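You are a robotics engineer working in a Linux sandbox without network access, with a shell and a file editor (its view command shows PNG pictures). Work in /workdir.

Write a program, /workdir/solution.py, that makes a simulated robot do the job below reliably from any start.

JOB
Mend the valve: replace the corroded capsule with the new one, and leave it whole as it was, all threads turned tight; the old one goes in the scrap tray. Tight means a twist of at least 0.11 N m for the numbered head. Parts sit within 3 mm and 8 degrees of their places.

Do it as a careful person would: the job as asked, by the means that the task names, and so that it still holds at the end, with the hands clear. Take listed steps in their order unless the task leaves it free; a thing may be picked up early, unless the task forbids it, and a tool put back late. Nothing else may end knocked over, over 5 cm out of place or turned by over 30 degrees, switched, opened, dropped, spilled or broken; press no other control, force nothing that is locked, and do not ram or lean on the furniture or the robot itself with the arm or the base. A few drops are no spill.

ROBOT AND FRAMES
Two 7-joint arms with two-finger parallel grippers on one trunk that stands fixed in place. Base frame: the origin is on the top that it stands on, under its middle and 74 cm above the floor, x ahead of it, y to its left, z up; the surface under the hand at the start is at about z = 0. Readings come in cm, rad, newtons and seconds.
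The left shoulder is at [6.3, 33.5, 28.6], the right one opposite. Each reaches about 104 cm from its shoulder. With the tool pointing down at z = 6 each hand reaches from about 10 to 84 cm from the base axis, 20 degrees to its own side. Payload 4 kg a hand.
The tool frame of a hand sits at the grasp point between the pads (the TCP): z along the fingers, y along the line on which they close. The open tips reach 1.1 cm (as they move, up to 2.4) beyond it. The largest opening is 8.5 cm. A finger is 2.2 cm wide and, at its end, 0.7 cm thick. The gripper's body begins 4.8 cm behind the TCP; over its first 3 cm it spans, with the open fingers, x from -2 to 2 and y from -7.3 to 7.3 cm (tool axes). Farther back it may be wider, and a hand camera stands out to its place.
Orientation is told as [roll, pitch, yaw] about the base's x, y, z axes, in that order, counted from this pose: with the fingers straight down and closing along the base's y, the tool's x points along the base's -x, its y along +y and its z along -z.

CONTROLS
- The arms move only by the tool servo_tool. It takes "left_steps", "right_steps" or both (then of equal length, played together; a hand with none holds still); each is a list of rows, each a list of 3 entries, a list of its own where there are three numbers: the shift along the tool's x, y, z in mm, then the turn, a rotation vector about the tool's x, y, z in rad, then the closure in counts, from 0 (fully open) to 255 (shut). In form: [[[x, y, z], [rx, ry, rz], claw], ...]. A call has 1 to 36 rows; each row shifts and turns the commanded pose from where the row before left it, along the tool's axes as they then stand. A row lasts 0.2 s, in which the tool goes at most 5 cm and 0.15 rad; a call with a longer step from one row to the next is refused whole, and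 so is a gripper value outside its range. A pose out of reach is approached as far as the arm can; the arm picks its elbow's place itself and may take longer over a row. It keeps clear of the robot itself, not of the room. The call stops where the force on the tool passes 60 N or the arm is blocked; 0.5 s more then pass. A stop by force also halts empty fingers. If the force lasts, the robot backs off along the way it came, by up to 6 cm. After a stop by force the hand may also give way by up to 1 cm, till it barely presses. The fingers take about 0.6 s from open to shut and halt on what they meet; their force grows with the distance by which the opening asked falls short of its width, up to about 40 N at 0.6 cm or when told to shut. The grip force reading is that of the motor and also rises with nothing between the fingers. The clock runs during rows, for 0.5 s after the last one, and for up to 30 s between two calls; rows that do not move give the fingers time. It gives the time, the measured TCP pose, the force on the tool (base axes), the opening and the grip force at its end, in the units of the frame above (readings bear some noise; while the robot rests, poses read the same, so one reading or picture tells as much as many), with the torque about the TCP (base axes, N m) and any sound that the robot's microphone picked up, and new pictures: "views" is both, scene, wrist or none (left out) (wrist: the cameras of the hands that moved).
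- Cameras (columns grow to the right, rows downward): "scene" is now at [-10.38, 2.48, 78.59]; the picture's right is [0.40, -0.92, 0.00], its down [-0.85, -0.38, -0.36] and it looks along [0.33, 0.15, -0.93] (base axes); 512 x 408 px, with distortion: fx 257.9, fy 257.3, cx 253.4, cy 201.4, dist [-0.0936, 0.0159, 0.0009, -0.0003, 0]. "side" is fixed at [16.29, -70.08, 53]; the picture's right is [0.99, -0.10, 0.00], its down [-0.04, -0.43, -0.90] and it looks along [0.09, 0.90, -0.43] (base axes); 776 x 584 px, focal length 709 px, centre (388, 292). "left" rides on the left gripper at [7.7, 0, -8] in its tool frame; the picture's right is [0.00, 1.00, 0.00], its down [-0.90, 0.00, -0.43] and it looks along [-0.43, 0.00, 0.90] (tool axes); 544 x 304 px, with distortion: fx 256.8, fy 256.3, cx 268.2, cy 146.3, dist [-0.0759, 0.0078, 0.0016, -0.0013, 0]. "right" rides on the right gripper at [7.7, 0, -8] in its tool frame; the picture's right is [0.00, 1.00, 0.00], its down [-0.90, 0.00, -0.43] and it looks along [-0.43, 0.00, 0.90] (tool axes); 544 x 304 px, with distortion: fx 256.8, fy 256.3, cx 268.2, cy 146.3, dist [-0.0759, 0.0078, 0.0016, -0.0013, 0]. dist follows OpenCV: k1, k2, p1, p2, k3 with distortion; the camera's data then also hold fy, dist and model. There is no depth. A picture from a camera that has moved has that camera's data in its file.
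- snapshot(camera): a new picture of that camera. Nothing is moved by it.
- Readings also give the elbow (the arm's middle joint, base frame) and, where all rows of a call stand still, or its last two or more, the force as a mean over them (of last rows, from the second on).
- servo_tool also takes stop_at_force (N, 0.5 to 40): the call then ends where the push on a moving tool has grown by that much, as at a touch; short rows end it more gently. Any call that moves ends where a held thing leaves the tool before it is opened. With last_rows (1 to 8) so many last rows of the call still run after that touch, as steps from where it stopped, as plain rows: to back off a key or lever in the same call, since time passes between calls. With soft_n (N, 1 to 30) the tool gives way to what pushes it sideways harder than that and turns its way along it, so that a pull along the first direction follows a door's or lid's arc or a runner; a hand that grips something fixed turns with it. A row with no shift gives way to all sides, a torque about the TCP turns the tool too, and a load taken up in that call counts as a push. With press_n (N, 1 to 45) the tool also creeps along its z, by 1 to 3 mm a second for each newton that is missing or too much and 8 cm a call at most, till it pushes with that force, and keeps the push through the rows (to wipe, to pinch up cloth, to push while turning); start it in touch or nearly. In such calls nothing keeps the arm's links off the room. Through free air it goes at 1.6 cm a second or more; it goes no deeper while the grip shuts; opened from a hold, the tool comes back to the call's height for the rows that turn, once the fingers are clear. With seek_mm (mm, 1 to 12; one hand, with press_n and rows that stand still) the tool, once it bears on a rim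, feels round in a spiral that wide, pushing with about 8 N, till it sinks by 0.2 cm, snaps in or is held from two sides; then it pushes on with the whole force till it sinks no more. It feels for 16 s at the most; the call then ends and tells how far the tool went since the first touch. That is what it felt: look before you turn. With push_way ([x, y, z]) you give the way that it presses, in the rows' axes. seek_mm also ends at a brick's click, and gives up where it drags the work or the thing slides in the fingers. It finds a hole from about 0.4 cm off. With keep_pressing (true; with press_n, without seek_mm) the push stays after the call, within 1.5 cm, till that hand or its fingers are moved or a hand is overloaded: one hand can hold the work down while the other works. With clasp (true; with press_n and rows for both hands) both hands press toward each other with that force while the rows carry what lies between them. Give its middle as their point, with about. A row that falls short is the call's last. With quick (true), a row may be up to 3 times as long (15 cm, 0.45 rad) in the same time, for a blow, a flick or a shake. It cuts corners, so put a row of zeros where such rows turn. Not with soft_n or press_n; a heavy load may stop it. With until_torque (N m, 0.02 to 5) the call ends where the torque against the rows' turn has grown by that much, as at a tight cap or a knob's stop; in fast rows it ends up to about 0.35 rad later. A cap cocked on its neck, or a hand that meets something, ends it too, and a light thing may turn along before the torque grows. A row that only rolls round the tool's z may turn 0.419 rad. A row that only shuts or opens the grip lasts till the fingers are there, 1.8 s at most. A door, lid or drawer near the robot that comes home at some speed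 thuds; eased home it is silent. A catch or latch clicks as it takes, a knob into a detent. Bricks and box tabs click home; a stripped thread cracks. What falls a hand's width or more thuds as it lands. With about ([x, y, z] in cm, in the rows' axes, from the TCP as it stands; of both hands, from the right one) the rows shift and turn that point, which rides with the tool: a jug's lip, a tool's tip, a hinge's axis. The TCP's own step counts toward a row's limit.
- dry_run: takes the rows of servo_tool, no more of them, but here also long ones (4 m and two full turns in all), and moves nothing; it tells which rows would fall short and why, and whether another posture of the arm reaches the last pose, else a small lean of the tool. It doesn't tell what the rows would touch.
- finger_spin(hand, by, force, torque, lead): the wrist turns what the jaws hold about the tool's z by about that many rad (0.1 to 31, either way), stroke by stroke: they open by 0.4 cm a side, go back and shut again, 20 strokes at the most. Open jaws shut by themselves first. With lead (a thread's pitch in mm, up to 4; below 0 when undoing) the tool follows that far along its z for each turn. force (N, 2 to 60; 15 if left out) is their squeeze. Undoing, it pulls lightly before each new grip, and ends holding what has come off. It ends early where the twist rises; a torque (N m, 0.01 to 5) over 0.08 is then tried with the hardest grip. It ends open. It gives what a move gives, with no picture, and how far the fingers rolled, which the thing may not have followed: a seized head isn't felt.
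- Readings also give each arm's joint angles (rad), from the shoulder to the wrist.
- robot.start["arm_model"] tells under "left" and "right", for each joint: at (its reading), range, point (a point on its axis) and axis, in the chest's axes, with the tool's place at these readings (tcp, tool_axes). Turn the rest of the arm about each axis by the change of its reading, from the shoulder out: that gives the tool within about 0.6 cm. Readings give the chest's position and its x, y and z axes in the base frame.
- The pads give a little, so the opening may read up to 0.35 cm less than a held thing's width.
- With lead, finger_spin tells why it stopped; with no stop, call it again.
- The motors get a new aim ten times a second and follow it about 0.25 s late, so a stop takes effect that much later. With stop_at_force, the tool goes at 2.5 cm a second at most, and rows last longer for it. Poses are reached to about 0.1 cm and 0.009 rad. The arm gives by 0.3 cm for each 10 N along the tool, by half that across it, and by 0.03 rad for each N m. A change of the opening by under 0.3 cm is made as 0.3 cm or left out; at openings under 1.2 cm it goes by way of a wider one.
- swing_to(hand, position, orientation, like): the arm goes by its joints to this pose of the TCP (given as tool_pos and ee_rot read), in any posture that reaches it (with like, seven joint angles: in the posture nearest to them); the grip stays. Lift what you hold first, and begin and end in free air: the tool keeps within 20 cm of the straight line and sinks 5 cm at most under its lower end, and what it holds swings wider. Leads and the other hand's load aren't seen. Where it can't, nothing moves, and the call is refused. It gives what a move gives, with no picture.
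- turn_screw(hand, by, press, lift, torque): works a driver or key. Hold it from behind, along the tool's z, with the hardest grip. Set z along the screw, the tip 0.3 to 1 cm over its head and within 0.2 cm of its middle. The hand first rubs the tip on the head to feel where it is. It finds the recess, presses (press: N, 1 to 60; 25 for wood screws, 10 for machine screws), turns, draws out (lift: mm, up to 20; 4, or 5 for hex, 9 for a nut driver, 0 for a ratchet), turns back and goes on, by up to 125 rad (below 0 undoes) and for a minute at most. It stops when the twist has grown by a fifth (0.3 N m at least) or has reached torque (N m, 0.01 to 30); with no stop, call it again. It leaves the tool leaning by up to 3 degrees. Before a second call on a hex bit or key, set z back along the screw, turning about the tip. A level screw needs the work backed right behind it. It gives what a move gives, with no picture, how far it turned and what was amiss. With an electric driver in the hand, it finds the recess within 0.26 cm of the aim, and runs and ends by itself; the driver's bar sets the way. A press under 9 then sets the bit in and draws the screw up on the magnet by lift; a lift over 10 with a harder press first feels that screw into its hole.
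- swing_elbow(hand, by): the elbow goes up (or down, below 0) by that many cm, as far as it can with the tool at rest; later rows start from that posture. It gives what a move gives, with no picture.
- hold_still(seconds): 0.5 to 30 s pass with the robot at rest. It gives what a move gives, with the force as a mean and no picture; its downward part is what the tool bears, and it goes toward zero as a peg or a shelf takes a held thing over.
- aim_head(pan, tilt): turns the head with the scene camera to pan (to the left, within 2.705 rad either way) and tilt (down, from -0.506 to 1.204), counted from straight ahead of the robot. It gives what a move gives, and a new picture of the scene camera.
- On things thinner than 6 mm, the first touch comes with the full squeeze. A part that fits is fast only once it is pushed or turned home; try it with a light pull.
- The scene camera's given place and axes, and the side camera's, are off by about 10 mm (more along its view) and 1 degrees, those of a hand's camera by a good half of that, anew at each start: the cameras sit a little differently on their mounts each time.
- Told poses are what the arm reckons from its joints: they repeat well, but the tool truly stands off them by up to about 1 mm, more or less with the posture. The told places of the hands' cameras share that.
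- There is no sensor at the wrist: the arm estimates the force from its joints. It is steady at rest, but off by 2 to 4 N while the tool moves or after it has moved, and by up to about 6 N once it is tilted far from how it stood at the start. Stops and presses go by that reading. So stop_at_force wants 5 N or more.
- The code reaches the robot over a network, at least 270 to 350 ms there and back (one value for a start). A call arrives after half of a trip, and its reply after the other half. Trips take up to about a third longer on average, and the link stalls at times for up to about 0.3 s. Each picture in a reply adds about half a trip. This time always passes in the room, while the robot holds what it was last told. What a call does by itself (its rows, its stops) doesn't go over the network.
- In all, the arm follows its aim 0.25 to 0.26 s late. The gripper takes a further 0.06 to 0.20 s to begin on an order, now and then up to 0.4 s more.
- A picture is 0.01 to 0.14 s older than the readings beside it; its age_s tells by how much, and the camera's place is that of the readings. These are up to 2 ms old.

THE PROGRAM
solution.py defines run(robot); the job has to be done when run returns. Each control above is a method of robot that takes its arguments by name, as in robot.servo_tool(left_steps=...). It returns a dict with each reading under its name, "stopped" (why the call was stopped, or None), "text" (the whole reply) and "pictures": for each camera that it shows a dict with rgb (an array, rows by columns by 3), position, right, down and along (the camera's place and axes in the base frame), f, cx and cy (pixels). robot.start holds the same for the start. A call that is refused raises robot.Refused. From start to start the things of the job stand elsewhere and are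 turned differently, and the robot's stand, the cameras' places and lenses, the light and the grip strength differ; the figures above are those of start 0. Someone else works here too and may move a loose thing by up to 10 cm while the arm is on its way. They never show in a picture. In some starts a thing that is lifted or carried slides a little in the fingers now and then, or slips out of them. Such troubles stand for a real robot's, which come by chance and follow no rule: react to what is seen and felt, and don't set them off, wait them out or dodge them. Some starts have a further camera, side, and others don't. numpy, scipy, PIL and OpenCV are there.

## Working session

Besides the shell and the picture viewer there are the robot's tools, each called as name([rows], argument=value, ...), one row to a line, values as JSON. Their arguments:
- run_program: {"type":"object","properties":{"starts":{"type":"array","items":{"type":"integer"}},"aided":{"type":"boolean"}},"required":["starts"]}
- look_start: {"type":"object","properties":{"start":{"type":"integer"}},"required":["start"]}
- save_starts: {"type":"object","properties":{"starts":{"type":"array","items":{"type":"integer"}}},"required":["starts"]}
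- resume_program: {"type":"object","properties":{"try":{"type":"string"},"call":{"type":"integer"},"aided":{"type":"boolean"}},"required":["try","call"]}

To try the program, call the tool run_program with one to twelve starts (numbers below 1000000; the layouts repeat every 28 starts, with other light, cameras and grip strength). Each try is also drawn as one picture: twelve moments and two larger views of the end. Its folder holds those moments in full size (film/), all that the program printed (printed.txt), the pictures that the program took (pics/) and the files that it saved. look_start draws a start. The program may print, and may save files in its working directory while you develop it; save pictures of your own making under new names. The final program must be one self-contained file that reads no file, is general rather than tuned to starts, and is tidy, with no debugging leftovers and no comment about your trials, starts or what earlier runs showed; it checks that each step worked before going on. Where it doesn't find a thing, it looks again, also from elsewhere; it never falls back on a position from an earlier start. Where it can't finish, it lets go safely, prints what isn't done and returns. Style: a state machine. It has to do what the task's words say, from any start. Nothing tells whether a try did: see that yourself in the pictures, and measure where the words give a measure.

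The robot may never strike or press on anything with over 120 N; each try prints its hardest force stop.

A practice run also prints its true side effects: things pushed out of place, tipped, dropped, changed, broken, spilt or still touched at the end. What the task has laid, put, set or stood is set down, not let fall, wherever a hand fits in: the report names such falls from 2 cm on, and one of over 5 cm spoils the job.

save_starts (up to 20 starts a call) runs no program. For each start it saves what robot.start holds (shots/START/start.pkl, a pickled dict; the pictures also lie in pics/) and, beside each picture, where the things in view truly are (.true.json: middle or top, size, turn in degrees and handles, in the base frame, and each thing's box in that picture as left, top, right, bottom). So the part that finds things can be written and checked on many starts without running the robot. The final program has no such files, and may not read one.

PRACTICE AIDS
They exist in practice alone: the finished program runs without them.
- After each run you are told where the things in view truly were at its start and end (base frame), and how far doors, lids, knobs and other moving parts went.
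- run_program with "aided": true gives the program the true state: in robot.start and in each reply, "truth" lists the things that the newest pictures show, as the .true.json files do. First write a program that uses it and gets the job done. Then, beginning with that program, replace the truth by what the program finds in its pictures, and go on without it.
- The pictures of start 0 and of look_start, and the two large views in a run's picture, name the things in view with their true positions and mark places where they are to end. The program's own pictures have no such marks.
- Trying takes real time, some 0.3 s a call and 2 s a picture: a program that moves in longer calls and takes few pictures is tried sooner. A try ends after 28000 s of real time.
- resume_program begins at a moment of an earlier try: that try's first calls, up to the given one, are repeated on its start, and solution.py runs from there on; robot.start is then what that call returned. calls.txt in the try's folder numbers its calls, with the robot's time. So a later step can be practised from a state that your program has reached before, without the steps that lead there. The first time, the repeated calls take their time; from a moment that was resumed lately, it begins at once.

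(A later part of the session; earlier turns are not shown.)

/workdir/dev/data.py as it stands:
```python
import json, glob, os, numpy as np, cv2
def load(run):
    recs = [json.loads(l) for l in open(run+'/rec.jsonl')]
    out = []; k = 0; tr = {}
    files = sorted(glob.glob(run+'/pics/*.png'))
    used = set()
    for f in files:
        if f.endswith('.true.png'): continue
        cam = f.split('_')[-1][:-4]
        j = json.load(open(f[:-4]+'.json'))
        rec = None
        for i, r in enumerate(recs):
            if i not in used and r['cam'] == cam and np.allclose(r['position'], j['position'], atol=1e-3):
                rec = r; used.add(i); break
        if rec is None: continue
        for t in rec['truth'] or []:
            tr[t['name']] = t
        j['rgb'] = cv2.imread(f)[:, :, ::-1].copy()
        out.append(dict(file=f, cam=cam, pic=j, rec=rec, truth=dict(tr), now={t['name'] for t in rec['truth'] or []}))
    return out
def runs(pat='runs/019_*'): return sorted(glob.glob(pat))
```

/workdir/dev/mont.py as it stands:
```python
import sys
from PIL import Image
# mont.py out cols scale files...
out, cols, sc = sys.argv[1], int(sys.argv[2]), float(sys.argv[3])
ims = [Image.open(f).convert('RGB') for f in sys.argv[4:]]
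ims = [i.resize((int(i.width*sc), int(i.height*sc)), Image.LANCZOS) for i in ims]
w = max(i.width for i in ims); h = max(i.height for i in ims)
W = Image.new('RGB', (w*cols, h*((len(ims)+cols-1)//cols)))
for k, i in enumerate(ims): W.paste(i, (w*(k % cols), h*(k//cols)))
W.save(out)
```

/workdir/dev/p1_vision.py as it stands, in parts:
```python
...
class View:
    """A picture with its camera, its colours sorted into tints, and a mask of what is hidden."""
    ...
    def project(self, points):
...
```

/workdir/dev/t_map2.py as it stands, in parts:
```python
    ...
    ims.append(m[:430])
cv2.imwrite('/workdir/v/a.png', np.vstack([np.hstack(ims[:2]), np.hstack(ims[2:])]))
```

```bash
cd /workdir && sed -n '/== .* TAKE pressure/,$p' runs/026_start18/log.txt | grep -v "T .*\(head\|guard\|corroded\|scrap\)" | cut -c1-200 | head -150
```

```text
== 102 TAKE pressure cup right 304.6
      T 109 pressure cup [23.0, 9.0, 20.3] -90.0 1
   held [ 0.01 -0.    1.71] [ 0. -0. -1.] err [-0.12 -0.01 -0.01]
== 109 PARK pressure cup right 320.5
   plan -1.0 [17.01 -4.02  2.56  0.8   0.    2.64] call 110
      T 111 pressure cup [17.0, -3.9, 20.3] -89.0 1
   held [ 0.01 -0.    1.75] [ 0. -0. -1.] err [-0.1  -0.04 -0.  ]
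      T 113 pressure cup [21.2, -10.9, 1.0] 152.0 173
   # 113 r 329.6 [17.0, -3.99, 11.76] [-0.002, 0.002, -1.119] F [1.7, -0.3, -1.1] Mz 0.11 w 2.0 stopped in row 22 (right hand): the held thing left the tool ['heard: thud']
== 113 RECOVER pressure cup right 329.6
   release [16.99 -3.98  9.17] twist 0.01 wrist 0.8
   on_valve pressure cup False
   on_valve pressure cup False
== 121 FIND pressure cup right 343.8
   sight pressure cup 13 [ 21.2  -11.07   0.85   0.     0.     1.  ] err [-0.   -0.17 -0.15]
== 123 FIND pressure cup right 348.9
   sight pressure cup 13 [ 21.14 -11.02   0.85   0.     0.     1.  ] err [-0.06 -0.12 -0.15]
== 125 PICK pressure cup right 351.5
   plan 0.0 [ 21.14 -11.02   2.61   0.4    0.     3.35] call 126
   sight pressure cup 4 None err None
== 131 FIND pressure cup right 366.5
   sight pressure cup 13 [ 19.84 -18.29   0.85   0.     0.     1.  ] err [-1.36 -7.39 -0.15]
== 134 FIND pressure cup left 379.6
   sight pressure cup 13 [ 19.86 -18.21   0.85   0.     0.     1.  ] err [-1.34 -7.31 -0.15]
== 136 PICK pressure cup left 382.2
   plan 0.0 [ 19.86 -18.21   2.61  -0.4    0.     3.01] call 137
   sight pressure cup 4 [ 19.72 -18.14   0.85   0.     0.     1.  ] err [-1.48 -7.24 -0.15]
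      T 144 pressure cup [19.9, -18.0, 0.9] 147.0 180
   held [-0.14 -0.    1.88] [ 0.  0. -1.] err [0.07 0.26 0.05]
      T 146 pressure cup [19.9, -18.1, 2.9] 147.0 180
      T 147 pressure cup [19.9, -18.1, 20.2] 147.0 180
== 147 FIT pressure cup left 406.3
      T 148 pressure cup [23.0, 8.7, 15.2] 143.0 180
   held [-0.14 -0.    2.06] [ 0.  0. -1.] err [-0.07  0.11  0.38]
      T 150 pressure cup [23.0, 8.7, 13.6] 143.0 180
      T 151 pressure cup [23.0, 8.7, 12.9] 143.0 180
   # 151 l 414.0 [22.88, 8.66, 14.59] [0.002, -0.002, 1.36] F [-0.2, 2.2, 1.2] Mz -0.07 w 2.83 stopped in row 5 (left hand): TOUCH 
      T 152 pressure cup [23.0, 8.8, 14.4] 143.0 180
   held [-0.14 -0.    1.88] [ 0.  0. -1.] err [-0.02  0.09  0.14]
      T 154 pressure cup [23.0, 8.7, 13.4] 143.0 180
      T 155 pressure cup [23.0, 8.7, 12.9] 143.0 180
   # 155 l 418.9 [22.9, 8.61, 14.59] [0.001, -0.002, 1.358] F [-1.2, 1.3, -0.2] Mz -0.26 w 2.83 stopped in row 4 (left hand): TOUCH 
      T 156 pressure cup [23.0, 8.7, 14.2] 143.0 180
   held [-0.14 -0.    1.78] [ 0.  0. -1.] err [-0.06  0.1   0.08]
      T 158 pressure cup [22.9, 8.6, 13.3] 143.0 180
      T 159 pressure cup [23.0, 8.6, 12.9] 143.0 180
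   # 159 l 424.3 [22.88, 8.5, 14.58] [0.0, -0.002, 1.358] F [0.9, -0.9, 0.0] Mz -0.19 w 2.83 stopped in row 5 (left hand): TOUCH 
      T 160 pressure cup [22.9, 8.5, 14.1] 143.0 180
   held [-0.14 -0.    2.01] [ 0.  0. -1.] err [-0.1   0.06  0.29]
      T 162 pressure cup [22.8, 8.8, 13.5] 143.0 180
      T 163 pressure cup [22.9, 8.8, 12.9] 143.0 180
   # 163 l 429.4 [22.77, 8.7, 14.56] [0.0, 0.0, 1.367] F [-0.9, 1.0, 0.8] Mz -0.18 w 2.83 stopped in row 5 (left hand): TOUCH 
      T 164 pressure cup [22.8, 8.8, 14.4] 143.0 180
   held [-0.14 -0.    2.22] [ 0.  0. -1.] err [-0.07  0.04  0.49]
      T 166 pressure cup [23.1, 8.8, 13.7] 143.0 180
      T 167 pressure cup [23.2, 8.7, 12.9] 143.0 180
   # 167 l 434.4 [23.08, 8.62, 14.56] [0.0, 0.0, 1.367] F [-0.7, -1.1, -0.6] Mz -0.15 w 2.83 stopped in row 5 (left hand): TOUCH 
      T 168 pressure cup [23.1, 8.7, 14.5] 143.0 180
      T 169 pressure cup [23.1, 8.8, 14.5] 143.0 180
   held [-0.14 -0.    1.84] [ 0.  0. -1.] err [0.02 0.04 0.08]
      T 170 pressure cup [22.9, 8.7, 13.3] 143.0 180
      T 171 pressure cup [22.9, 8.7, 12.9] 143.0 180
   # 171 l 439.7 [22.78, 8.65, 14.57] [0.0, 0.0, 1.358] F [-0.5, 0.3, 1.7] Mz -0.16 w 2.83 stopped in row 5 (left hand): TOUCH 
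      T 172 pressure cup [22.9, 8.7, 14.2] 143.0 180
   held [-0.14 -0.    2.15] [ 0.  0. -1.] err [-0.07  0.08  0.43]
      T 174 pressure cup [23.0, 8.9, 13.6] 143.0 180
      T 175 pressure cup [23.0, 8.8, 12.9] 143.0 180
   # 175 l 444.7 [22.9, 8.74, 14.56] [0.0, 0.0, 1.358] F [0.3, 0.4, 0.4] Mz -0.04 w 2.83 stopped in row 5 (left hand): TOUCH 
      T 176 pressure cup [23.0, 8.8, 14.5] 143.0 180
   held [-0.14 -0.    1.77] [ 0.  0. -1.] err [-0.05  0.08  0.09]
      T 178 pressure cup [23.1, 8.6, 13.3] 143.0 180
      T 179 pressure cup [23.1, 8.6, 12.9] 143.0 180
   # 179 l 449.9 [23.0, 8.49, 14.56] [0.0, 0.0, 1.365] F [0.3, 0.5, -0.7] Mz -0.15 w 2.83 stopped in row 4 (left hand): TOUCH 
      T 180 pressure cup [23.1, 8.7, 14.1] 143.0 180
      T 181 pressure cup [23.0, 8.6, 20.4] 143.0 180
== 181 PARK pressure cup left 452.8
      T 182 pressure cup [23.0, 8.6, 20.3] 143.0 180
   plan -1.0 [ 14.92 -10.11   2.62  -0.8    0.     3.71] call 182
      T 183 pressure cup [18.5, -6.2, 2.3] 137.0 93
   # 183 l 456.2 [14.87, -10.14, 21.93] [-0.005, -0.002, 0.967] F [-1.9, -0.9, -0.8] Mz -0.1 w 2.0 stopped in row 9 (left hand): the held thing left the tool ['heard: thud']
== 183 RECOVER pressure cup left 456.2
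      T 184 pressure cup [19.8, -4.6, 0.9] 85.0 180
   release [ 14.97 -10.02  19.32] twist 0.0 wrist -0.8
   on_valve pressure cup False
   on_valve pressure cup False
== 191 FIND pressure cup left 470.0
   sight pressure cup 13 [19.8  -4.72  0.85  0.    0.    1.  ] err [ 0.   -0.12 -0.05]
== 193 FIND pressure cup left 475.1
   sight pressure cup 13 [19.77 -4.78  0.85  0.    0.    1.  ] err [-0.03 -0.18 -0.05]
== 195 PICK pressure cup left 477.7
   plan 0.0 [19.77 -4.78  2.61 -2.    0.    1.76] call 196
   sight pressure cup 4 [19.8  -4.94  0.85  0.    0.    1.  ] err [ 0.   -0.34 -0.05]
      T 203 pressure cup [19.8, -4.7, 0.9] 85.0 180
   held [-0.04  0.    1.77] [-0. -0. -1.] err [-0.06 -0.29  0.05]
      T 205 pressure cup [19.8, -4.8, 2.9] 85.0 180
      T 206 pressure cup [19.8, -4.9, 20.3] 85.0 180
== 206 FIT pressure cup left 502.3
      T 207 pressure cup [22.9, 8.8, 15.1] 168.0 180
   held [-0.04  0.    1.67] [-0. -0. -1.] err [ 0.04  0.04 -0.01]
      T 209 pressure cup [22.9, 8.8, 13.3] 168.0 180
      T 210 pressure cup [22.9, 8.8, 12.9] 168.0 180
   # 210 l 510.1 [22.88, 8.68, 14.57] [0.003, 0.0, 1.36] F [-0.4, 1.1, 2.4] Mz -0.24 w 2.83 stopped in row 4 (left hand): TOUCH 
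      T 211 pressure cup [22.9, 8.8, 14.0] 168.0 180
   held [-0.04  0.    1.73] [-0. -0. -1.] err [0.06 0.01 0.  ]
      T 213 pressure cup [23.0, 8.8, 13.2] 168.0 180
      T 214 pressure cup [22.9, 8.8, 12.9] 168.0 180
   # 214 l 515.0 [22.88, 8.66, 14.55] [0.002, 0.0, 1.36] F [-0.2, 0.6, 1.4] Mz -0.2 w 2.83 stopped in row 4 (left hand): TOUCH 
      T 215 pressure cup [22.9, 8.8, 14.2] 168.0 180
      T 216 pressure cup [22.9, 8.8, 14.1] 168.0 180
   held [-0.04  0.    1.7 ] [-0. -0. -1.] err [ 0.04 -0.   -0.05]
      T 217 pressure cup [22.9, 8.7, 13.2] 168.0 180
      T 218 pressure cup [22.9, 8.7, 12.9] 169.0 180
   # 218 l 520.0 [22.9, 8.59, 14.56] [0.002, 0.0, 1.368] F [-0.7, 0.4, 1.9] Mz -0.2 w 2.83 stopped in row 4 (left hand): TOUCH 
      T 219 pressure cup [23.0, 8.7, 14.0] 169.0 180
   held [-0.04 -0.    1.82] [-0. -0. -1.] err [0.04 0.07 0.09]
      T 221 pressure cup [22.9, 8.9, 13.4] 169.0 180
      T 222 pressure cup [22.9, 8.9, 12.9] 169.0 180
   # 222 l 525.0 [22.82, 8.85, 14.54] [0.002, -0.002, 1.368] F [-1.1, 1.1, 0.9] Mz -0.18 w 2.83 stopped in row 4 (left hand): TOUCH 
      T 223 pressure cup [22.9, 8.9, 14.2] 169.0 180
   held [-0.04  0.    1.64] [-0. -0. -1.] err [ 0.06  0.08 -0.01]
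      T 225 pressure cup [23.1, 8.8, 13.2] 168.0 180
      T 226 pressure cup [23.1, 8.9, 12.9] 168.0 180
   # 226 l 530.0 [23.03, 8.76, 14.57] [-0.002, -0.004, 1.363] F [-1.2, 1.2, 0.2] Mz -0.01 w 2.83 stopped in row 4 (left hand): TOUCH 
      T 227 pressure cup [23.0, 8.9, 14.0] 168.0 180
      T 228 pressure cup [23.1, 8.9, 14.0] 168.0 180
   held [-0.04  0.    1.71] [-0. -0. -1.] err [0.09 0.08 0.03]
      T 229 pressure cup [22.8, 8.8, 13.2] 168.0 180
      T 230 pressure cup [22.8, 8.8, 12.9] 168.0 180
   # 230 l 534.8 [22.77, 8.68, 14.55] [-0.002, -0.004, 1.363] F [0.2, 0.1, 0.2] Mz -0.2 w 2.83 stopped in row 4 (left hand): TOUCH 
      T 231 pressure cup [22.8, 8.8, 14.0] 168.0 180
   held [-0.04  0.    1.67] [-0. -0. -1.] err [ 0.04  0.01 -0.08]
      T 233 pressure cup [23.0, 9.0, 13.3] 168.0 180
      T 234 pressure cup [23.0, 8.9, 12.9] 168.0 180
   # 234 l 539.8 [22.9, 8.82, 14.55] [-0.002, -0.002, 1.363] F [-2.1, 2.2, 1.8] Mz -0.07 w 2.83 stopped in row 4 (left hand): TOUCH 
      T 235 pressure cup [22.9, 9.0, 14.0] 168.0 180
   held [-0.04  0.    1.72] [-0. -0. -1.] err [0.06 0.01 0.02]
      T 237 pressure cup [23.1, 8.8, 13.3] 168.0 180
      T 238 pressure cup [23.1, 8.7, 12.9] 168.0 180
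   # 238 l 544.4 [23.03, 8.59, 14.54] [-0.004, -0.002, 1.363] F [0.5, 1.9, 0.8] Mz -0.21 w 2.83 stopped in row 4 (left hand): TOUCH 
      T 239 pressure cup [23.1, 8.8, 14.1] 168.0 180
      T 240 pressure cup [23.1, 8.7, 20.4] 168.0 180
== 240 PARK pressure cup left 547.3
      T 241 pressure cup [23.1, 8.7, 20.3] 168.0 180
   plan -1.0 [ 15.98 -10.03   2.57  -0.8   -0.     4.17] call 241
      T 242 pressure cup [16.1, -10.0, 20.2] 147.0 180
   held [-0.04  0.    1.62] [0. 0. 1.] err [ 0.14  0.09 -0.21]
      T 244 pressure cup [16.1, -9.9, 2.7] 147.0 180
      T 245 pressure cup [16.1, -9.9, 1.7] 147.0 180
      T 246 pressure cup [16.1, -9.9, 0.9] 147.0 180
   # 246 l 562.5 [15.97, -10.07, 2.62] [-0.001, 0.002, 0.99] F [1.1, 1.0, 2.2] Mz -0.13 w 2.83 stopped in row 6 (left hand): TOUCH 
```

```bash
cd /workdir && grep -c "left the tool" runs/*/log.txt | grep -v ":0"; ls runs | sed 's/_start.*//' | uniq -c | tr '\n' ' '; grep -h "left the tool" runs/*/log.txt runs/*/printed.txt | cut -c1-200 | head -20
```

```text
runs/018_start17/log.txt:1
runs/019_start20/log.txt:1
runs/019_start21/log.txt:1
runs/020_start22/log.txt:1
runs/023_start0/log.txt:1
runs/026_start18/log.txt:2
runs/026_start21/log.txt:1
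      1 003       1 004       1 005       1 006       1 007       1 008       1 009       1 010       1 011       1 012       1 013       2 014       1 015       1 016       6 017      12 018      12 019       1 020       2 021       1 022       1 023       3 024       3 025       6 026  259.2 [31.3, -9.1, 6.1] [0.0, -0.002, 1.312] F [2.1, -1.1, -0.8] Mz 0.05 q3,7 -0.002 0.799 w 2.44 g 0.1 stopped in row 2 (left hand): the held thing left the tool 
 240.9 [21.43, 11.65, 13.59] [0.004, 0.003, -1.284] F [-2.5, 1.6, 1.3] Mz 0.15 q3,7 -0.527 0.291 w 1.6 g 0.0 stopped in row 5 (right hand): the held thing left the tool 
 237.8 [32.26, 5.17, 5.56] [-0.011, -0.024, 0.124] F [1.3, 0.3, 1.5] Mz 0.11 q3,7 -0.264 1.874 w 1.57 g 0.0 stopped in row 1 (left hand): the held thing left the tool 
   # 194 r 420.8 [23.1, 3.77, 16.41] [-0.002, 0.0, -1.194] F [-0.4, 1.4, 0.7] Mz -0.17 w 4.28 stopped in row 1 (right hand): the held thing left the tool 
   # 578 r 1468.0 [34.96, 13.88, 21.9] [-0.002, 0.0, -0.719] F [-0.9, -0.3, 0.0] Mz -0.02 w 3.99 stopped in row 7 (right hand): the held thing left the tool ['heard: thud']
   # 113 r 329.6 [17.0, -3.99, 11.76] [-0.002, 0.002, -1.119] F [1.7, -0.3, -1.1] Mz 0.11 w 2.0 stopped in row 22 (right hand): the held thing left the tool ['heard: thud']
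   # 183 l 456.2 [14.87, -10.14, 21.93] [-0.005, -0.002, 0.967] F [-1.9, -0.9, -0.8] Mz -0.1 w 2.0 stopped in row 9 (left hand): the held thing left the tool ['heard: thud']
   # 99 l 281.4 [13.16, -12.88, 21.97] [-0.002, -0.002, 1.014] F [1.2, -0.9, 1.1] Mz -0.01 w 4.0 stopped in row 21 (left hand): the held thing left the tool ['heard: thud']
```

```bash
cd /workdir && sed -n '/== 240 PARK pressure/,$p' runs/026_start18/log.txt | grep -v "T .*\(head\|guard\|corroded\|scrap\| capsule\)" | cut -c1-200 | head -120 | grep -v "T .*cup.* 180$" | head -90
```

```text
== 240 PARK pressure cup left 547.3
   plan -1.0 [ 15.98 -10.03   2.57  -0.8   -0.     4.17] call 241
   held [-0.04  0.    1.62] [0. 0. 1.] err [ 0.14  0.09 -0.21]
   # 246 l 562.5 [15.97, -10.07, 2.62] [-0.001, 0.002, 0.99] F [1.1, 1.0, 2.2] Mz -0.13 w 2.83 stopped in row 6 (left hand): TOUCH 
   release [ 15.99 -10.04   0.15] twist -0.01 wrist -0.8
   sight pressure cup 4 [ 16.03 -10.05   0.85  -0.    -0.    -1.  ] err [-0.07 -0.15 -0.05]
== 249 CHOOSE pressure cup left 566.2
== 249 TAKE corroded capsule left 566.2
   held [-0.05 -0.    2.72] [ 0.  0. -1.] err [ 0.18  0.11 -8.95]
== 256 SCRAP corroded capsule left 582.5
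   plan -1.0 [29.17 -3.68  4.72 -0.8   0.    2.63] call 257
   held [-0.05 -0.    2.57] [ 0.  0. -1.] err [10.9  -9.1  -9.01]
   # 261 l 596.4 [29.11, -3.74, 4.68] [0.002, 0.005, 1.321] F [-1.4, 0.8, -0.5] Mz -0.11 w 1.96 stopped in row 6 (left hand): TOUCH 
   release [29.11 -3.7   0.51] twist 0.0 wrist -0.8
   sight corroded capsule 4 [29.15 -3.63  2.    0.    0.    1.  ] err [  6.15 -12.63  -8.4 ]
== 264 CHOOSE corroded capsule left 600.0
== 264 FIND new capsule left 600.0
   sight new capsule 13 [8.4 9.5 1.6 0.  0.  1. ] err [ 0.2 -0.1  0. ]
== 267 PICK new capsule right 614.6
   plan 0.0 [8.4  9.5  4.16 0.   0.   2.57] call 268
   sight new capsule 4 [8.3  9.46 1.6  0.   0.   1.  ] err [ 0.1  -0.14  0.  ]
   held [-0.03  0.    2.57] [ 0. -0. -1.] err [-0.11  0.03 -0.  ]
   held [-0.03  0.    2.5 ] [ 0. -0. -1.] err [ -6.72  13.34 -12.4 ]
   # 282 r 646.8 [23.07, 8.9, 12.92] [0.003, -0.001, -1.15] F [0.7, -0.8, 0.8] Mz 0.0 w 2.0 stopped in row 10 (right hand): TOUCH 
   release [23.09  8.87  8.82] twist 0.0 wrist 0.8
   on_valve new capsule True
== 286 CHOOSE new capsule right 651.2
== 286 FIND pressure cup right 651.2
   sight pressure cup 13 [ 16.05 -10.07   0.85  -0.    -0.    -1.  ] err [-0.05 -0.17 -0.05]
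== 289 PICK pressure cup left 666.2
   plan 0.0 [ 15.18 -10.24   2.9   -1.58  -0.45   3.28] call 290
   sight pressure cup 4 [ 16.14 -10.13   0.85  -0.    -0.    -1.  ] err [ 0.04 -0.23 -0.05]
   held [0.02 0.   2.23] [0.44 0.   0.9 ] err [-0.05 -0.23  0.08]
== 300 PARK pressure cup left 690.6
   plan -1.0 [ 17.01 -10.06   2.36  -1.84   1.12   0.93] call 301
      T 302 pressure cup [15.4, -9.9, 21.0] 88.0 89
      T 303 pressure cup [15.4, -9.9, 21.0] 88.0 90
   held [-0.21  0.    2.34] [0.44 0.   0.9 ] err [-0.2  -0.11  0.48]
      T 304 pressure cup [15.4, -9.8, 3.4] 88.0 90
      T 305 pressure cup [15.4, -9.8, 2.4] 88.0 90
      T 306 pressure cup [15.4, -9.8, 1.4] 88.0 90
   # 306 l 707.7 [17.17, -10.08, 2.3] [-0.002, 1.12, -0.033] F [-1.4, -1.4, 1.6] Mz -0.53 w 2.79 stopped in row 7 (left hand): TOUCH 
      T 307 pressure cup [15.5, -9.5, 1.4] 88.0 89
   release [ 15.16 -10.02   0.24] twist -0.02 wrist -1.84
   sight pressure cup 4 [15.66 -9.66  0.85  0.    0.    1.  ] err [ 0.16 -0.16 -0.55]
== 309 CHOOSE pressure cup left 711.9
== 309 FIND pressure cup left 711.9
   sight pressure cup 13 [15.56 -9.64  1.4  -1.    0.07 -0.  ] err [ 0.06 -0.14  0.  ]
== 311 PICK pressure cup left 716.7
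   plan 0.0 [14.13 -9.55  2.9  -1.82 -0.45  1.46] call 312
   sight pressure cup 4 [15.63 -9.75  1.4  -1.    0.03 -0.  ] err [ 0.13 -0.25  0.  ]
      T 319 pressure cup [15.5, -9.4, 1.4] 87.0 89
   held [-0.49  0.    1.94] [ 0.9  -0.04 -0.43] err [-0.14 -0.25  0.06]
      T 321 pressure cup [15.5, -9.4, 3.4] 87.0 89
      T 322 pressure cup [15.3, -9.5, 20.5] 87.0 91
== 322 PARK pressure cup left 740.9
   plan -1.0 [ 16.54 -10.05   2.13  -1.83   1.12   0.69] call 323
      T 324 pressure cup [15.4, -9.9, 20.8] 56.0 1
   held [-0.97  0.    2.17] [ 0.9  -0.04 -0.43] err [-0.35 -0.06  0.6 ]
      T 326 pressure cup [15.5, -9.8, 3.3] 57.0 3
      T 327 pressure cup [15.5, -9.9, 2.3] 57.0 3
      T 328 pressure cup [15.5, -9.9, 1.1] 57.0 3
   # 328 l 758.1 [16.63, -10.07, 2.29] [-0.009, 1.117, -0.042] F [-1.8, -0.8, 1.8] Mz -0.6 w 2.79 stopped in row 7 (left hand): TOUCH 
      T 329 pressure cup [15.4, -9.9, 0.9] 57.0 0
   release [ 15.1  -10.02  -0.38] twist -0.05 wrist -1.83
   sight pressure cup 4 [ 15.46 -10.09   0.85   0.     0.     1.  ] err [ 0.06 -0.19 -0.05]
== 331 CHOOSE pressure cup left 761.9
== 331 FIND pressure cup left 761.9
   sight pressure cup 13 [ 15.38 -10.09   0.85   0.     0.     1.  ] err [-0.02 -0.19 -0.05]
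== 333 PICK pressure cup left 766.6
   plan 0.0 [ 15.38 -10.09   2.61  -0.8    0.     3.95] call 334
   sight pressure cup 4 [ 15.31 -10.1    0.85   0.     0.     1.  ] err [-0.09 -0.2  -0.05]
      T 341 pressure cup [15.5, -10.0, 0.9] 57.0 0
   held [-0.06 -0.    1.79] [ 0. -0. -1.] err [0.17 0.05 0.05]
      T 343 pressure cup [15.4, -9.9, 2.9] 57.0 0
      T 344 pressure cup [15.4, -10.0, 20.2] 57.0 0
== 344 FIT pressure cup left 789.1
      T 345 pressure cup [23.0, 8.9, 15.1] 78.0 0
      T 346 pressure cup [22.9, 8.9, 15.1] 78.0 0
   held [-0.06 -0.    1.73] [ 0. -0. -1.] err [ 0.09 -0.03  0.05]
      T 347 pressure cup [22.9, 8.9, 13.3] 78.0 0
      T 348 pressure cup [23.0, 8.8, 12.7] 78.0 0
   # 348 l 796.3 [22.98, 8.7, 14.39] [-0.002, -0.002, 1.358] F [-1.9, 0.6, 0.7] Mz -0.22 w 2.79 stopped in row 5 (left hand): TOUCH 
      T 349 pressure cup [23.0, 8.9, 14.0] 78.0 0
      T 350 pressure cup [23.0, 8.9, 14.1] 78.0 0
   held [-0.06 -0.    1.71] [ 0. -0. -1.] err [0.11 0.06 0.05]
      T 351 pressure cup [22.9, 8.9, 13.2] 78.0 0
      T 352 pressure cup [23.0, 8.9, 12.7] 78.0 0
   # 352 l 801.4 [22.97, 8.7, 14.38] [-0.002, -0.002, 1.36] F [1.1, 0.6, 1.4] Mz -0.12 w 2.79 stopped in row 4 (left hand): TOUCH 
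      T 353 pressure cup [23.0, 8.8, 14.1] 78.0 0
```

```bash
cd /workdir && grep "  cal " runs/026_*/log.txt | cut -c1-150; sed -n '/== 344 FIT pressure/,/FIND numbered/p' runs/026_start18/log.txt | grep -v "  T " | cut -c1-150
```

```text
runs/026_start0/log.txt:   cal left [ 0.07  0.21 -0.38  0.   -0.   -0.  ] [22.97  8.97  0.  ] [-0.03 -0.03]
runs/026_start0/log.txt:   cal right [ 0.24 -0.16  0.16  0.01  0.    0.01] [22.98  9.01  0.  ] [-0.02  0.01]
runs/026_start18/log.txt:   cal left [ 0.34  0.11 -0.14  0.01 -0.    0.  ] [22.9   8.78  0.  ] [-0.1  -0.22]
runs/026_start18/log.txt:   cal right [-0.06 -0.41 -1.6   0.01 -0.    0.  ] [23.06  8.91  0.  ] [ 0.06 -0.09]
runs/026_start21/log.txt:   cal right [-0.49 -0.05 -0.04  0.   -0.01  0.  ] [ 22.93 -10.94   0.  ] [-0.07  0.06]
runs/026_start21/log.txt:   cal left [-0.36 -0.31 -1.05  0.01  0.01  0.  ] [ 23.06 -10.96   0.  ] [0.06 0.04]
runs/026_start4/log.txt:   cal left [-0.64  0.36 -0.69 -0.    0.   -0.01] [23.    9.01  0.  ] [0.   0.01]
runs/026_start4/log.txt:   cal right [ 0.08 -0.28 -1.22  0.01 -0.   -0.01] [23.03  9.01  0.  ] [0.03 0.01]
runs/026_start5/log.txt:   cal left [ 0.01  0.08 -0.19  0.    0.01  0.01] [23.01  3.95  0.  ] [ 0.01 -0.05]
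runs/026_start5/log.txt:   cal right [ 0.07 -0.47  0.44  0.02  0.    0.  ] [22.99  3.99  0.  ] [-0.01 -0.01]
runs/026_start7/log.txt:   cal left [-0.18  0.11 -0.85 -0.    0.    0.  ] [23.01  9.01  0.  ] [0.01 0.01]
runs/026_start7/log.txt:   cal right [-0.42 -0.12 -0.88  0.01  0.   -0.  ] [23.03  9.07  0.  ] [0.03 0.07]
== 344 FIT pressure cup left 789.1
   held [-0.06 -0.    1.73] [ 0. -0. -1.] err [ 0.09 -0.03  0.05]
   # 348 l 796.3 [22.98, 8.7, 14.39] [-0.002, -0.002, 1.358] F [-1.9, 0.6, 0.7] Mz -0.22 w 2.79 stopped in row 5 (left hand): TOUCH 
   held [-0.06 -0.    1.71] [ 0. -0. -1.] err [0.11 0.06 0.05]
   # 352 l 801.4 [22.97, 8.7, 14.38] [-0.002, -0.002, 1.36] F [1.1, 0.6, 1.4] Mz -0.12 w 2.79 stopped in row 4 (left hand): TOUCH 
   held [-0.06 -0.    1.75] [ 0. -0. -1.] err [0.06 0.01 0.03]
   # 356 l 806.2 [22.9, 8.64, 14.49] [0.007, 0.0, 1.367] F [-0.4, 0.2, -0.2] Mz -0.26 w 2.79 stopped in row 4 (left hand): TOUCH 
   held [-0.06 -0.    1.77] [ 0. -0. -1.] err [ 0.03 -0.06  0.04]
   # 360 l 811.6 [22.84, 8.75, 14.44] [0.002, 0.0, 1.362] F [-0.6, -0.7, 1.6] Mz -0.21 w 2.79 stopped in row 5 (left hand): TOUCH 
   held [-0.06 -0.    1.73] [ 0. -0. -1.] err [0.05 0.01 0.01]
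   # 364 l 816.8 [23.01, 8.74, 14.37] [0.002, 0.0, 1.362] F [-1.6, 2.3, 1.4] Mz -0.05 w 2.79 stopped in row 5 (left hand): TOUCH 
   held [-0.06 -0.    1.77] [ 0. -0. -1.] err [0.07 0.02 0.07]
   # 368 l 821.9 [22.84, 8.68, 14.47] [0.002, 0.0, 1.362] F [0.6, -0.1, 2.2] Mz -0.05 w 2.79 stopped in row 4 (left hand): TOUCH 
   held [-0.06 -0.    1.78] [ 0. -0. -1.] err [ 0.1  -0.02  0.03]
   # 372 l 827.9 [22.95, 8.73, 13.27] [0.002, 0.0, 1.362] F [-1.5, 0.8, 1.7] Mz -0.01 w 2.79 stopped in row 9 (left hand): TOUCH 
   release [22.96  8.79 10.64] twist 0.15 wrist -0.8
   on_valve pressure cup True
== 376 CHOOSE pressure cup left 832.5
== 376 FIND numbered head left 832.5
```

```bash
cd /workdir && cat dev/e_tol.py; grep -l seek dev/*.py; cat runs/022*/printed.txt runs/023*/printed.txt runs/021*/printed.txt | cut -c1-220 | head -60
```

```text
def run(robot):
    global VERBOSE
    robot = Spy(robot)
    v = C('numbered head')*[1, 1, 0]
    side = max(SHOULDERS, key=lambda n: min(np.linalg.norm((SHOULDERS[n]-q)[:2]) for q in (v, C('capsule'))))
    Arm(robot, 'left' if side == 'right' else 'right').retire()
    a = Arm(robot, side); Q = .8*a.sign; R = a.facing(v, Q)
    def tcp(part, foot): return v+UP*(foot+part.bare+tip_length(2*part.radius))
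    def unscrew(n, z):
        for k in range(n):
            a.set_fingers(5.9); a.follow([(v+UP*z, a.facing(v, q)) for q in np.linspace(a.wrist, -1.6, 4)[1:]]); a.set_fingers(4.3)
            a.follow([(v+UP*(z+.15*t), a.facing(v, -1.6+np.pi*t)) for t in (.25, .5, .75, 1)]); z += .15
            if k > 3: a.look(); log('stroke', k, a.position, C('numbered head'), a.force)
    def trials(part, foot, pre, ds):
        for d in ds:
            a.move(tcp(part, foot)+UP*(pre+.5)+R[:, :2]@d, R)
            a.look(); c = C(TN[part])-v
            a.feel(a.goal-UP*(pre+1)); z0 = a.position[2]-tcp(part, foot)[2]; t0 = a.reply['clock']
            a.read(robot.servo_tool(**{side+'_steps': a.rows([(a.goal, a.goal_rotation)], 1)}, press_n=8, seek_mm=4))
            a.goal, a.goal_rotation = a.position, a.rotation
            a.look()
            log(part.name, d, R.T@c, z0, '->', a.position[2]-tcp(part, foot)[2], C(TN[part])-v, TR[TN[part]]['tilt'], a.force@R, a.reply['clock']-t0)
            if part == HEAD:
                a.follow([(v+UP*(a.goal[2]), a.facing(v, Q+1))]); a.move(a.goal+UP*3, step=.5); a.look(); log('off', a.position, C('numbered head'))
            else: a.move(a.goal*[1, 1, 0]+UP*(tcp(part, foot)[2]+pre+.5), step=1)
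    spots = [v+[12, -22, 0], v+[12, -14, 0], v+[11, -7, 0]]
    D = [(.3, 0), (-.3, 0), (0, .3), (.2, -.3)]
    for i, part in enumerate((GUARD, HEAD, CUP, OLD)):
        a.set_fingers(2*part.radius+1.6); a.travel(tcp(part, part.seat), R); a.set_fingers(2*part.radius-.4)
        if part == GUARD:
            a.set_fingers(0); a.move(a.goal+UP*2.5, step=.2); a.move(a.goal+UP*4)
            trials(part, part.seat, 5.5, D)
        if part == HEAD:
            unscrew(7, tcp(part, part.seat)[2])
            a.move(a.goal+UP*3, step=.5); a.look(); log('off', a.position, C('numbered head'))
            trials(part, 9.7, 2.8, D[:3])
        if part == CUP: a.move(a.goal+UP*2); trials(part, part.seat, 1.4, D)
        if part == OLD: a.move(a.goal+UP*2); trials(part, part.seat, 1.5, D); break
        a.travel(spots[i]+tcp(part, 1.5)-v, a.facing(spots[i], Q)); a.feel(a.goal-UP*2.5); a.set_fingers(2*part.radius+1.4)
dev/e_tol.py
Traceback (most recent call last):
  File "solution.py", line 521, in run
    if part == OLD: a.move(a.goal+UP*2); trials(part, part.seat, 1.5, D); break
                                         ~~~~~~^^^^^^^^^^^^^^^^^^^^^^^^^
  File "solution.py", line 500, in trials
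    a.look(); c = C(TN[part])-v
                  ~^^^^^^^^^^
  File "solution.py", line 459, in C
    def C(n): return np.array(TR[n].get('centre', TR[n].get('top')), float)
                              ~~^^^
KeyError: 'corroded capsule'
Stopped: the numbered head is not to be seen. Not done: fit the numbered head; fit the tamper guard.
surv take park take unsc park take park take scra pick fit pick fit pick fit scre reco:num take unsc park pick fit scre reco:num take unsc park pick fit scre reco:num take unsc park pick reco:num find:num pick pick pick 
Traceback (most recent call last):
  File "solution.py", line 520, in run
    if part == OLD: a.move(a.goal+UP*2); trials(part, part.seat, 1.5); break
                                         ~~~~~~^^^^^^^^^^^^^^^^^^^^^^
  File "solution.py", line 497, in trials
    a.look(); c = C(TN[part])-v
                  ~^^^^^^^^^^
  File "solution.py", line 459, in C
    def C(n): return np.array(TR[n].get('centre', TR[n].get('top')), float)
                              ~~^^^
KeyError: 'corroded capsule'
```

```bash
cd /workdir && cat > dev/crop.py <<'E'
# crop.py run partname out : crops round the true position of a part in each wrist picture
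from replay import *
run, name = sys.argv[1], sys.argv[2]
lo, hi = int(sys.argv[3]), int(sys.argv[4])
ims = []
for x in load(run):
    n = int(x['file'].split('/')[-1].split('_')[0])
    if x['cam'] not in ('left', 'right') or not lo <= n <= hi or name not in x['now']: continue
    t = x['truth'][name]; v = View(x['pic'])
    c = np.array(t['centre']); px = v.project(c); r = int(3.5*256/np.linalg.norm(c-v.origin)*(1.5 if 'cup' not in name else 1))
    im = cv2.getRectSubPix(x['pic']['rgb'][:, :, ::-1].copy(), (2*r, 2*r), tuple(map(float, px)))
    im = cv2.resize(im, (200, 200), interpolation=cv2.INTER_CUBIC)
    if len(sys.argv) > 5: im = (255*(im/255.)**.5).astype(np.uint8)
    cv2.putText(im, f"{n} t{t.get('tilt')} z{c[2]}", (2, 14), 0, .5, (0, 255, 0), 1); ims.append(im)
ims = ims[:48]
ims += [np.zeros_like(ims[0])]*(-len(ims) % 8)
cv2.imwrite('/workdir/v/a.png', np.vstack([np.hstack(ims[i:i+8]) for i in range(0, len(ims), 8)]))
E
cd dev && python crop.py /workdir/runs/026_start18 "pressure cup" 0 9999 g
```

```text
(no output)
```

View /workdir/v/a.png

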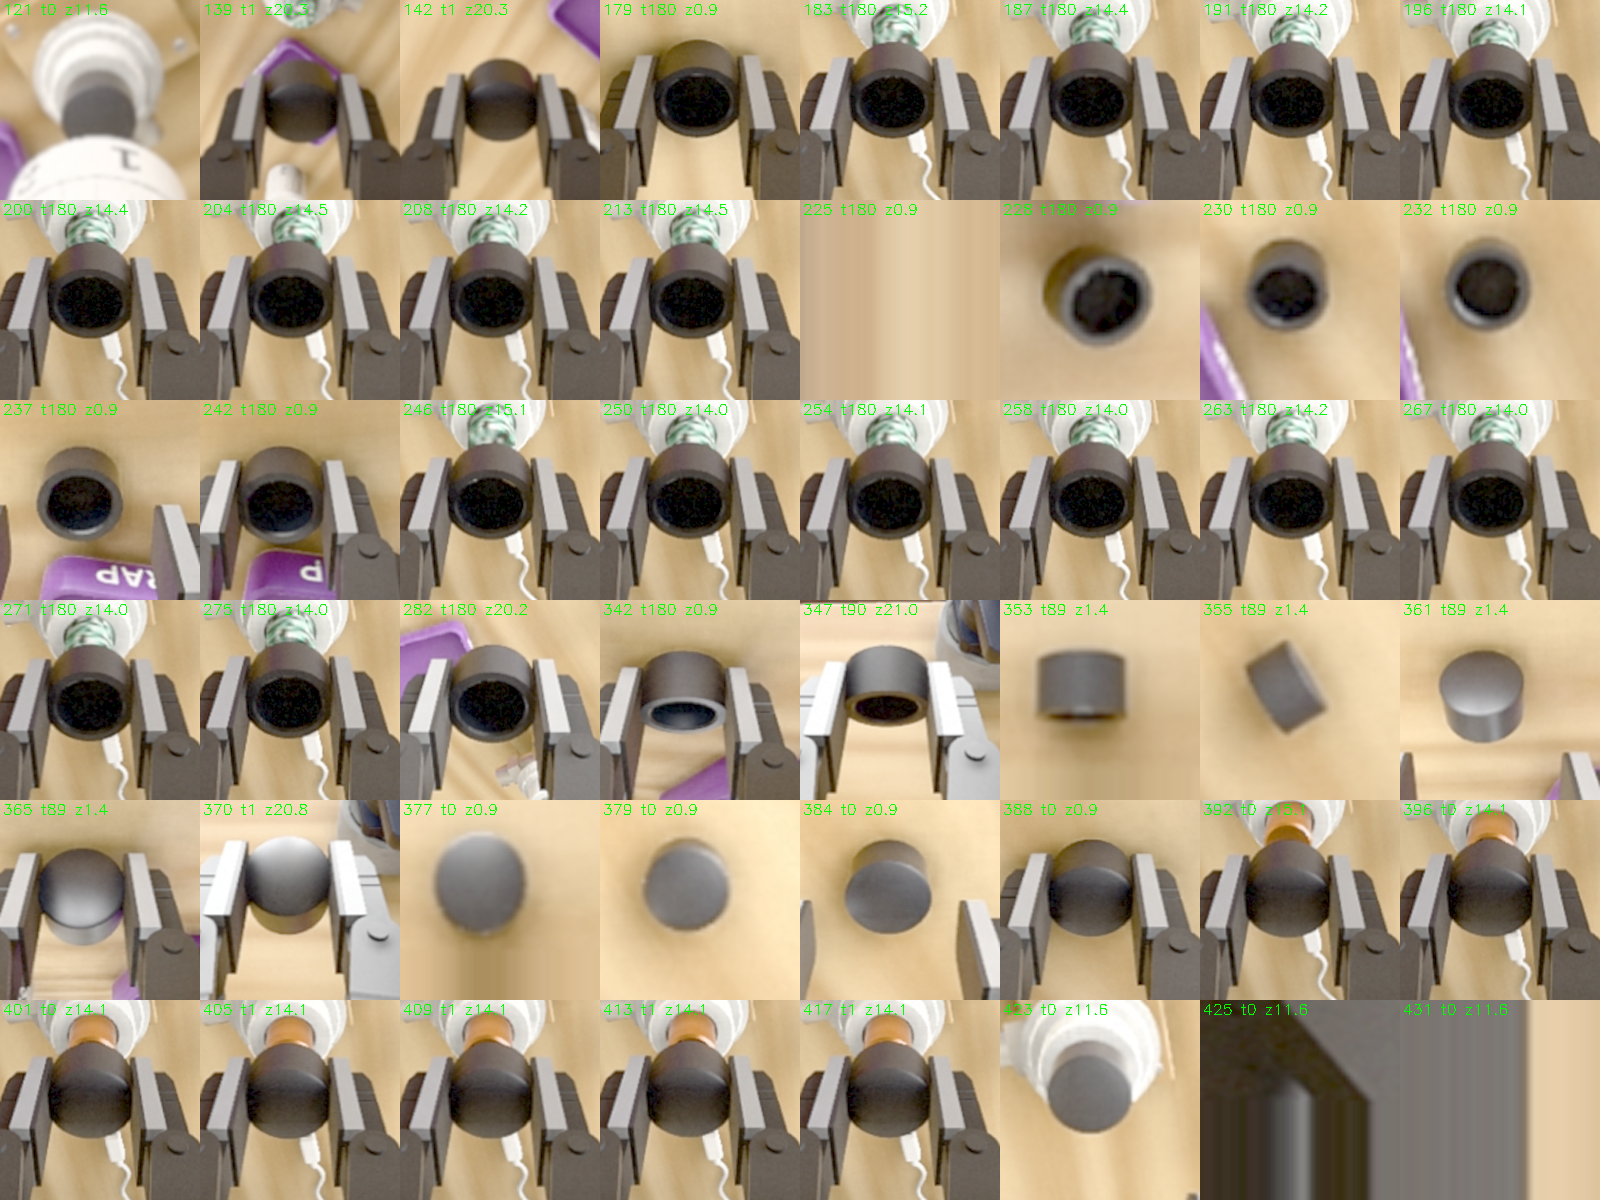

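```bash
cd /workdir && grep -h -- "->" runs/02[012]*/log.txt | cut -c1-200; ls runs | grep "^02[012]"
```

```text
tamper guard (0.3, 0) [  0.41   0.07 -16.7 ] 0.44 -> 0.15 [ 0.1  0.  10.9] 1 [-1.78  0.29 -1.  ] 9.4
tamper guard (-0.3, 0) [ -0.4    0.15 -16.8 ] 4.98 -> 0.93 [ 0.2  0.  11.7] 2 [-0.99 -1.22 -1.  ] 5.2
tamper guard (0, 0.3) [  0.02   0.45 -16.7 ] 5.06 -> 2.64 [ 0.2  0.1 13.4] 1 [-1.11  0.27 -0.5 ] 4.3
tamper guard (0.2, -0.3) [  0.21  -0.23 -16.6 ] 0.42 -> 0.37 [ 0.  -0.1 10.9] 1 [ 3.7   3.22 -5.8 ] 17.5
numbered head (0.3, 0) [ 2.2e-01 -1.0e-02 -1.5e+01] 0.58 -> -0.25 [-0.2  0.5 12. ] 5 [-1.61  1.14 -0.7 ] 5.8
numbered head (-0.3, 0) [ -0.26   0.1  -15.4 ] -0.11 -> -0.24 [ 0.   0.  11.8] 0 [ 0.56  1.68 -1.4 ] 5.6
numbered head (0, 0.3) [ -0.07   0.41 -15.5 ] 0.01 -> -0.37 [ 0.   0.  11.8] 0 [-1.88  2.22 -8.3 ] 17.5
pressure cup (0.3, 0) [  0.    0.  -11.6] -0.55 -> -1.04 [ 0.   0.  11.6] 0 [-0.36 -0.17 -0.7 ] 8.6
pressure cup (-0.3, 0) [  0.    0.  -11.6] -0.54 -> -1.05 [ 0.   0.  11.6] 0 [ -5.24  -2.49 -13.4 ] 17.4
pressure cup (0, 0.3) [  0.    0.  -11.6] -0.75 -> -1.04 [ 0.   0.  11.6] 0 [-0.3   1.62 -1.6 ] 9.4
pressure cup (0.2, -0.3) [  0.    0.  -11.6] -0.58 -> -1.06 [ 0.   0.  11.6] 0 [-0.43  0.46 -1.3 ] 9.4
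020_start22
021_start11
021_start3
022_start3
```

```bash
cd /workdir && grep "T .* capsule" runs/019_start20/log.txt | grep -v corroded | head -20; ls runs/019_start20/pics | grep png | tail -22 | tr '\n' ' '; python dev/mont.py v/a.png 3 1.0 $(ls runs/019_start20/pics/*.png | tail -9)
```

```text
107_right.png 110_right.png 111_right.png 113_right.png 114_right.png 115_right.png 118_right.png 120_right.png 121_right.png 123_right.png 125_right.png 127_right.png 128_right.png 129_right.png 132_right.png 135_right.png 136_right.png 138_right.png 140_right.png 142_right.png 143_scene.png 144_side.png 
```

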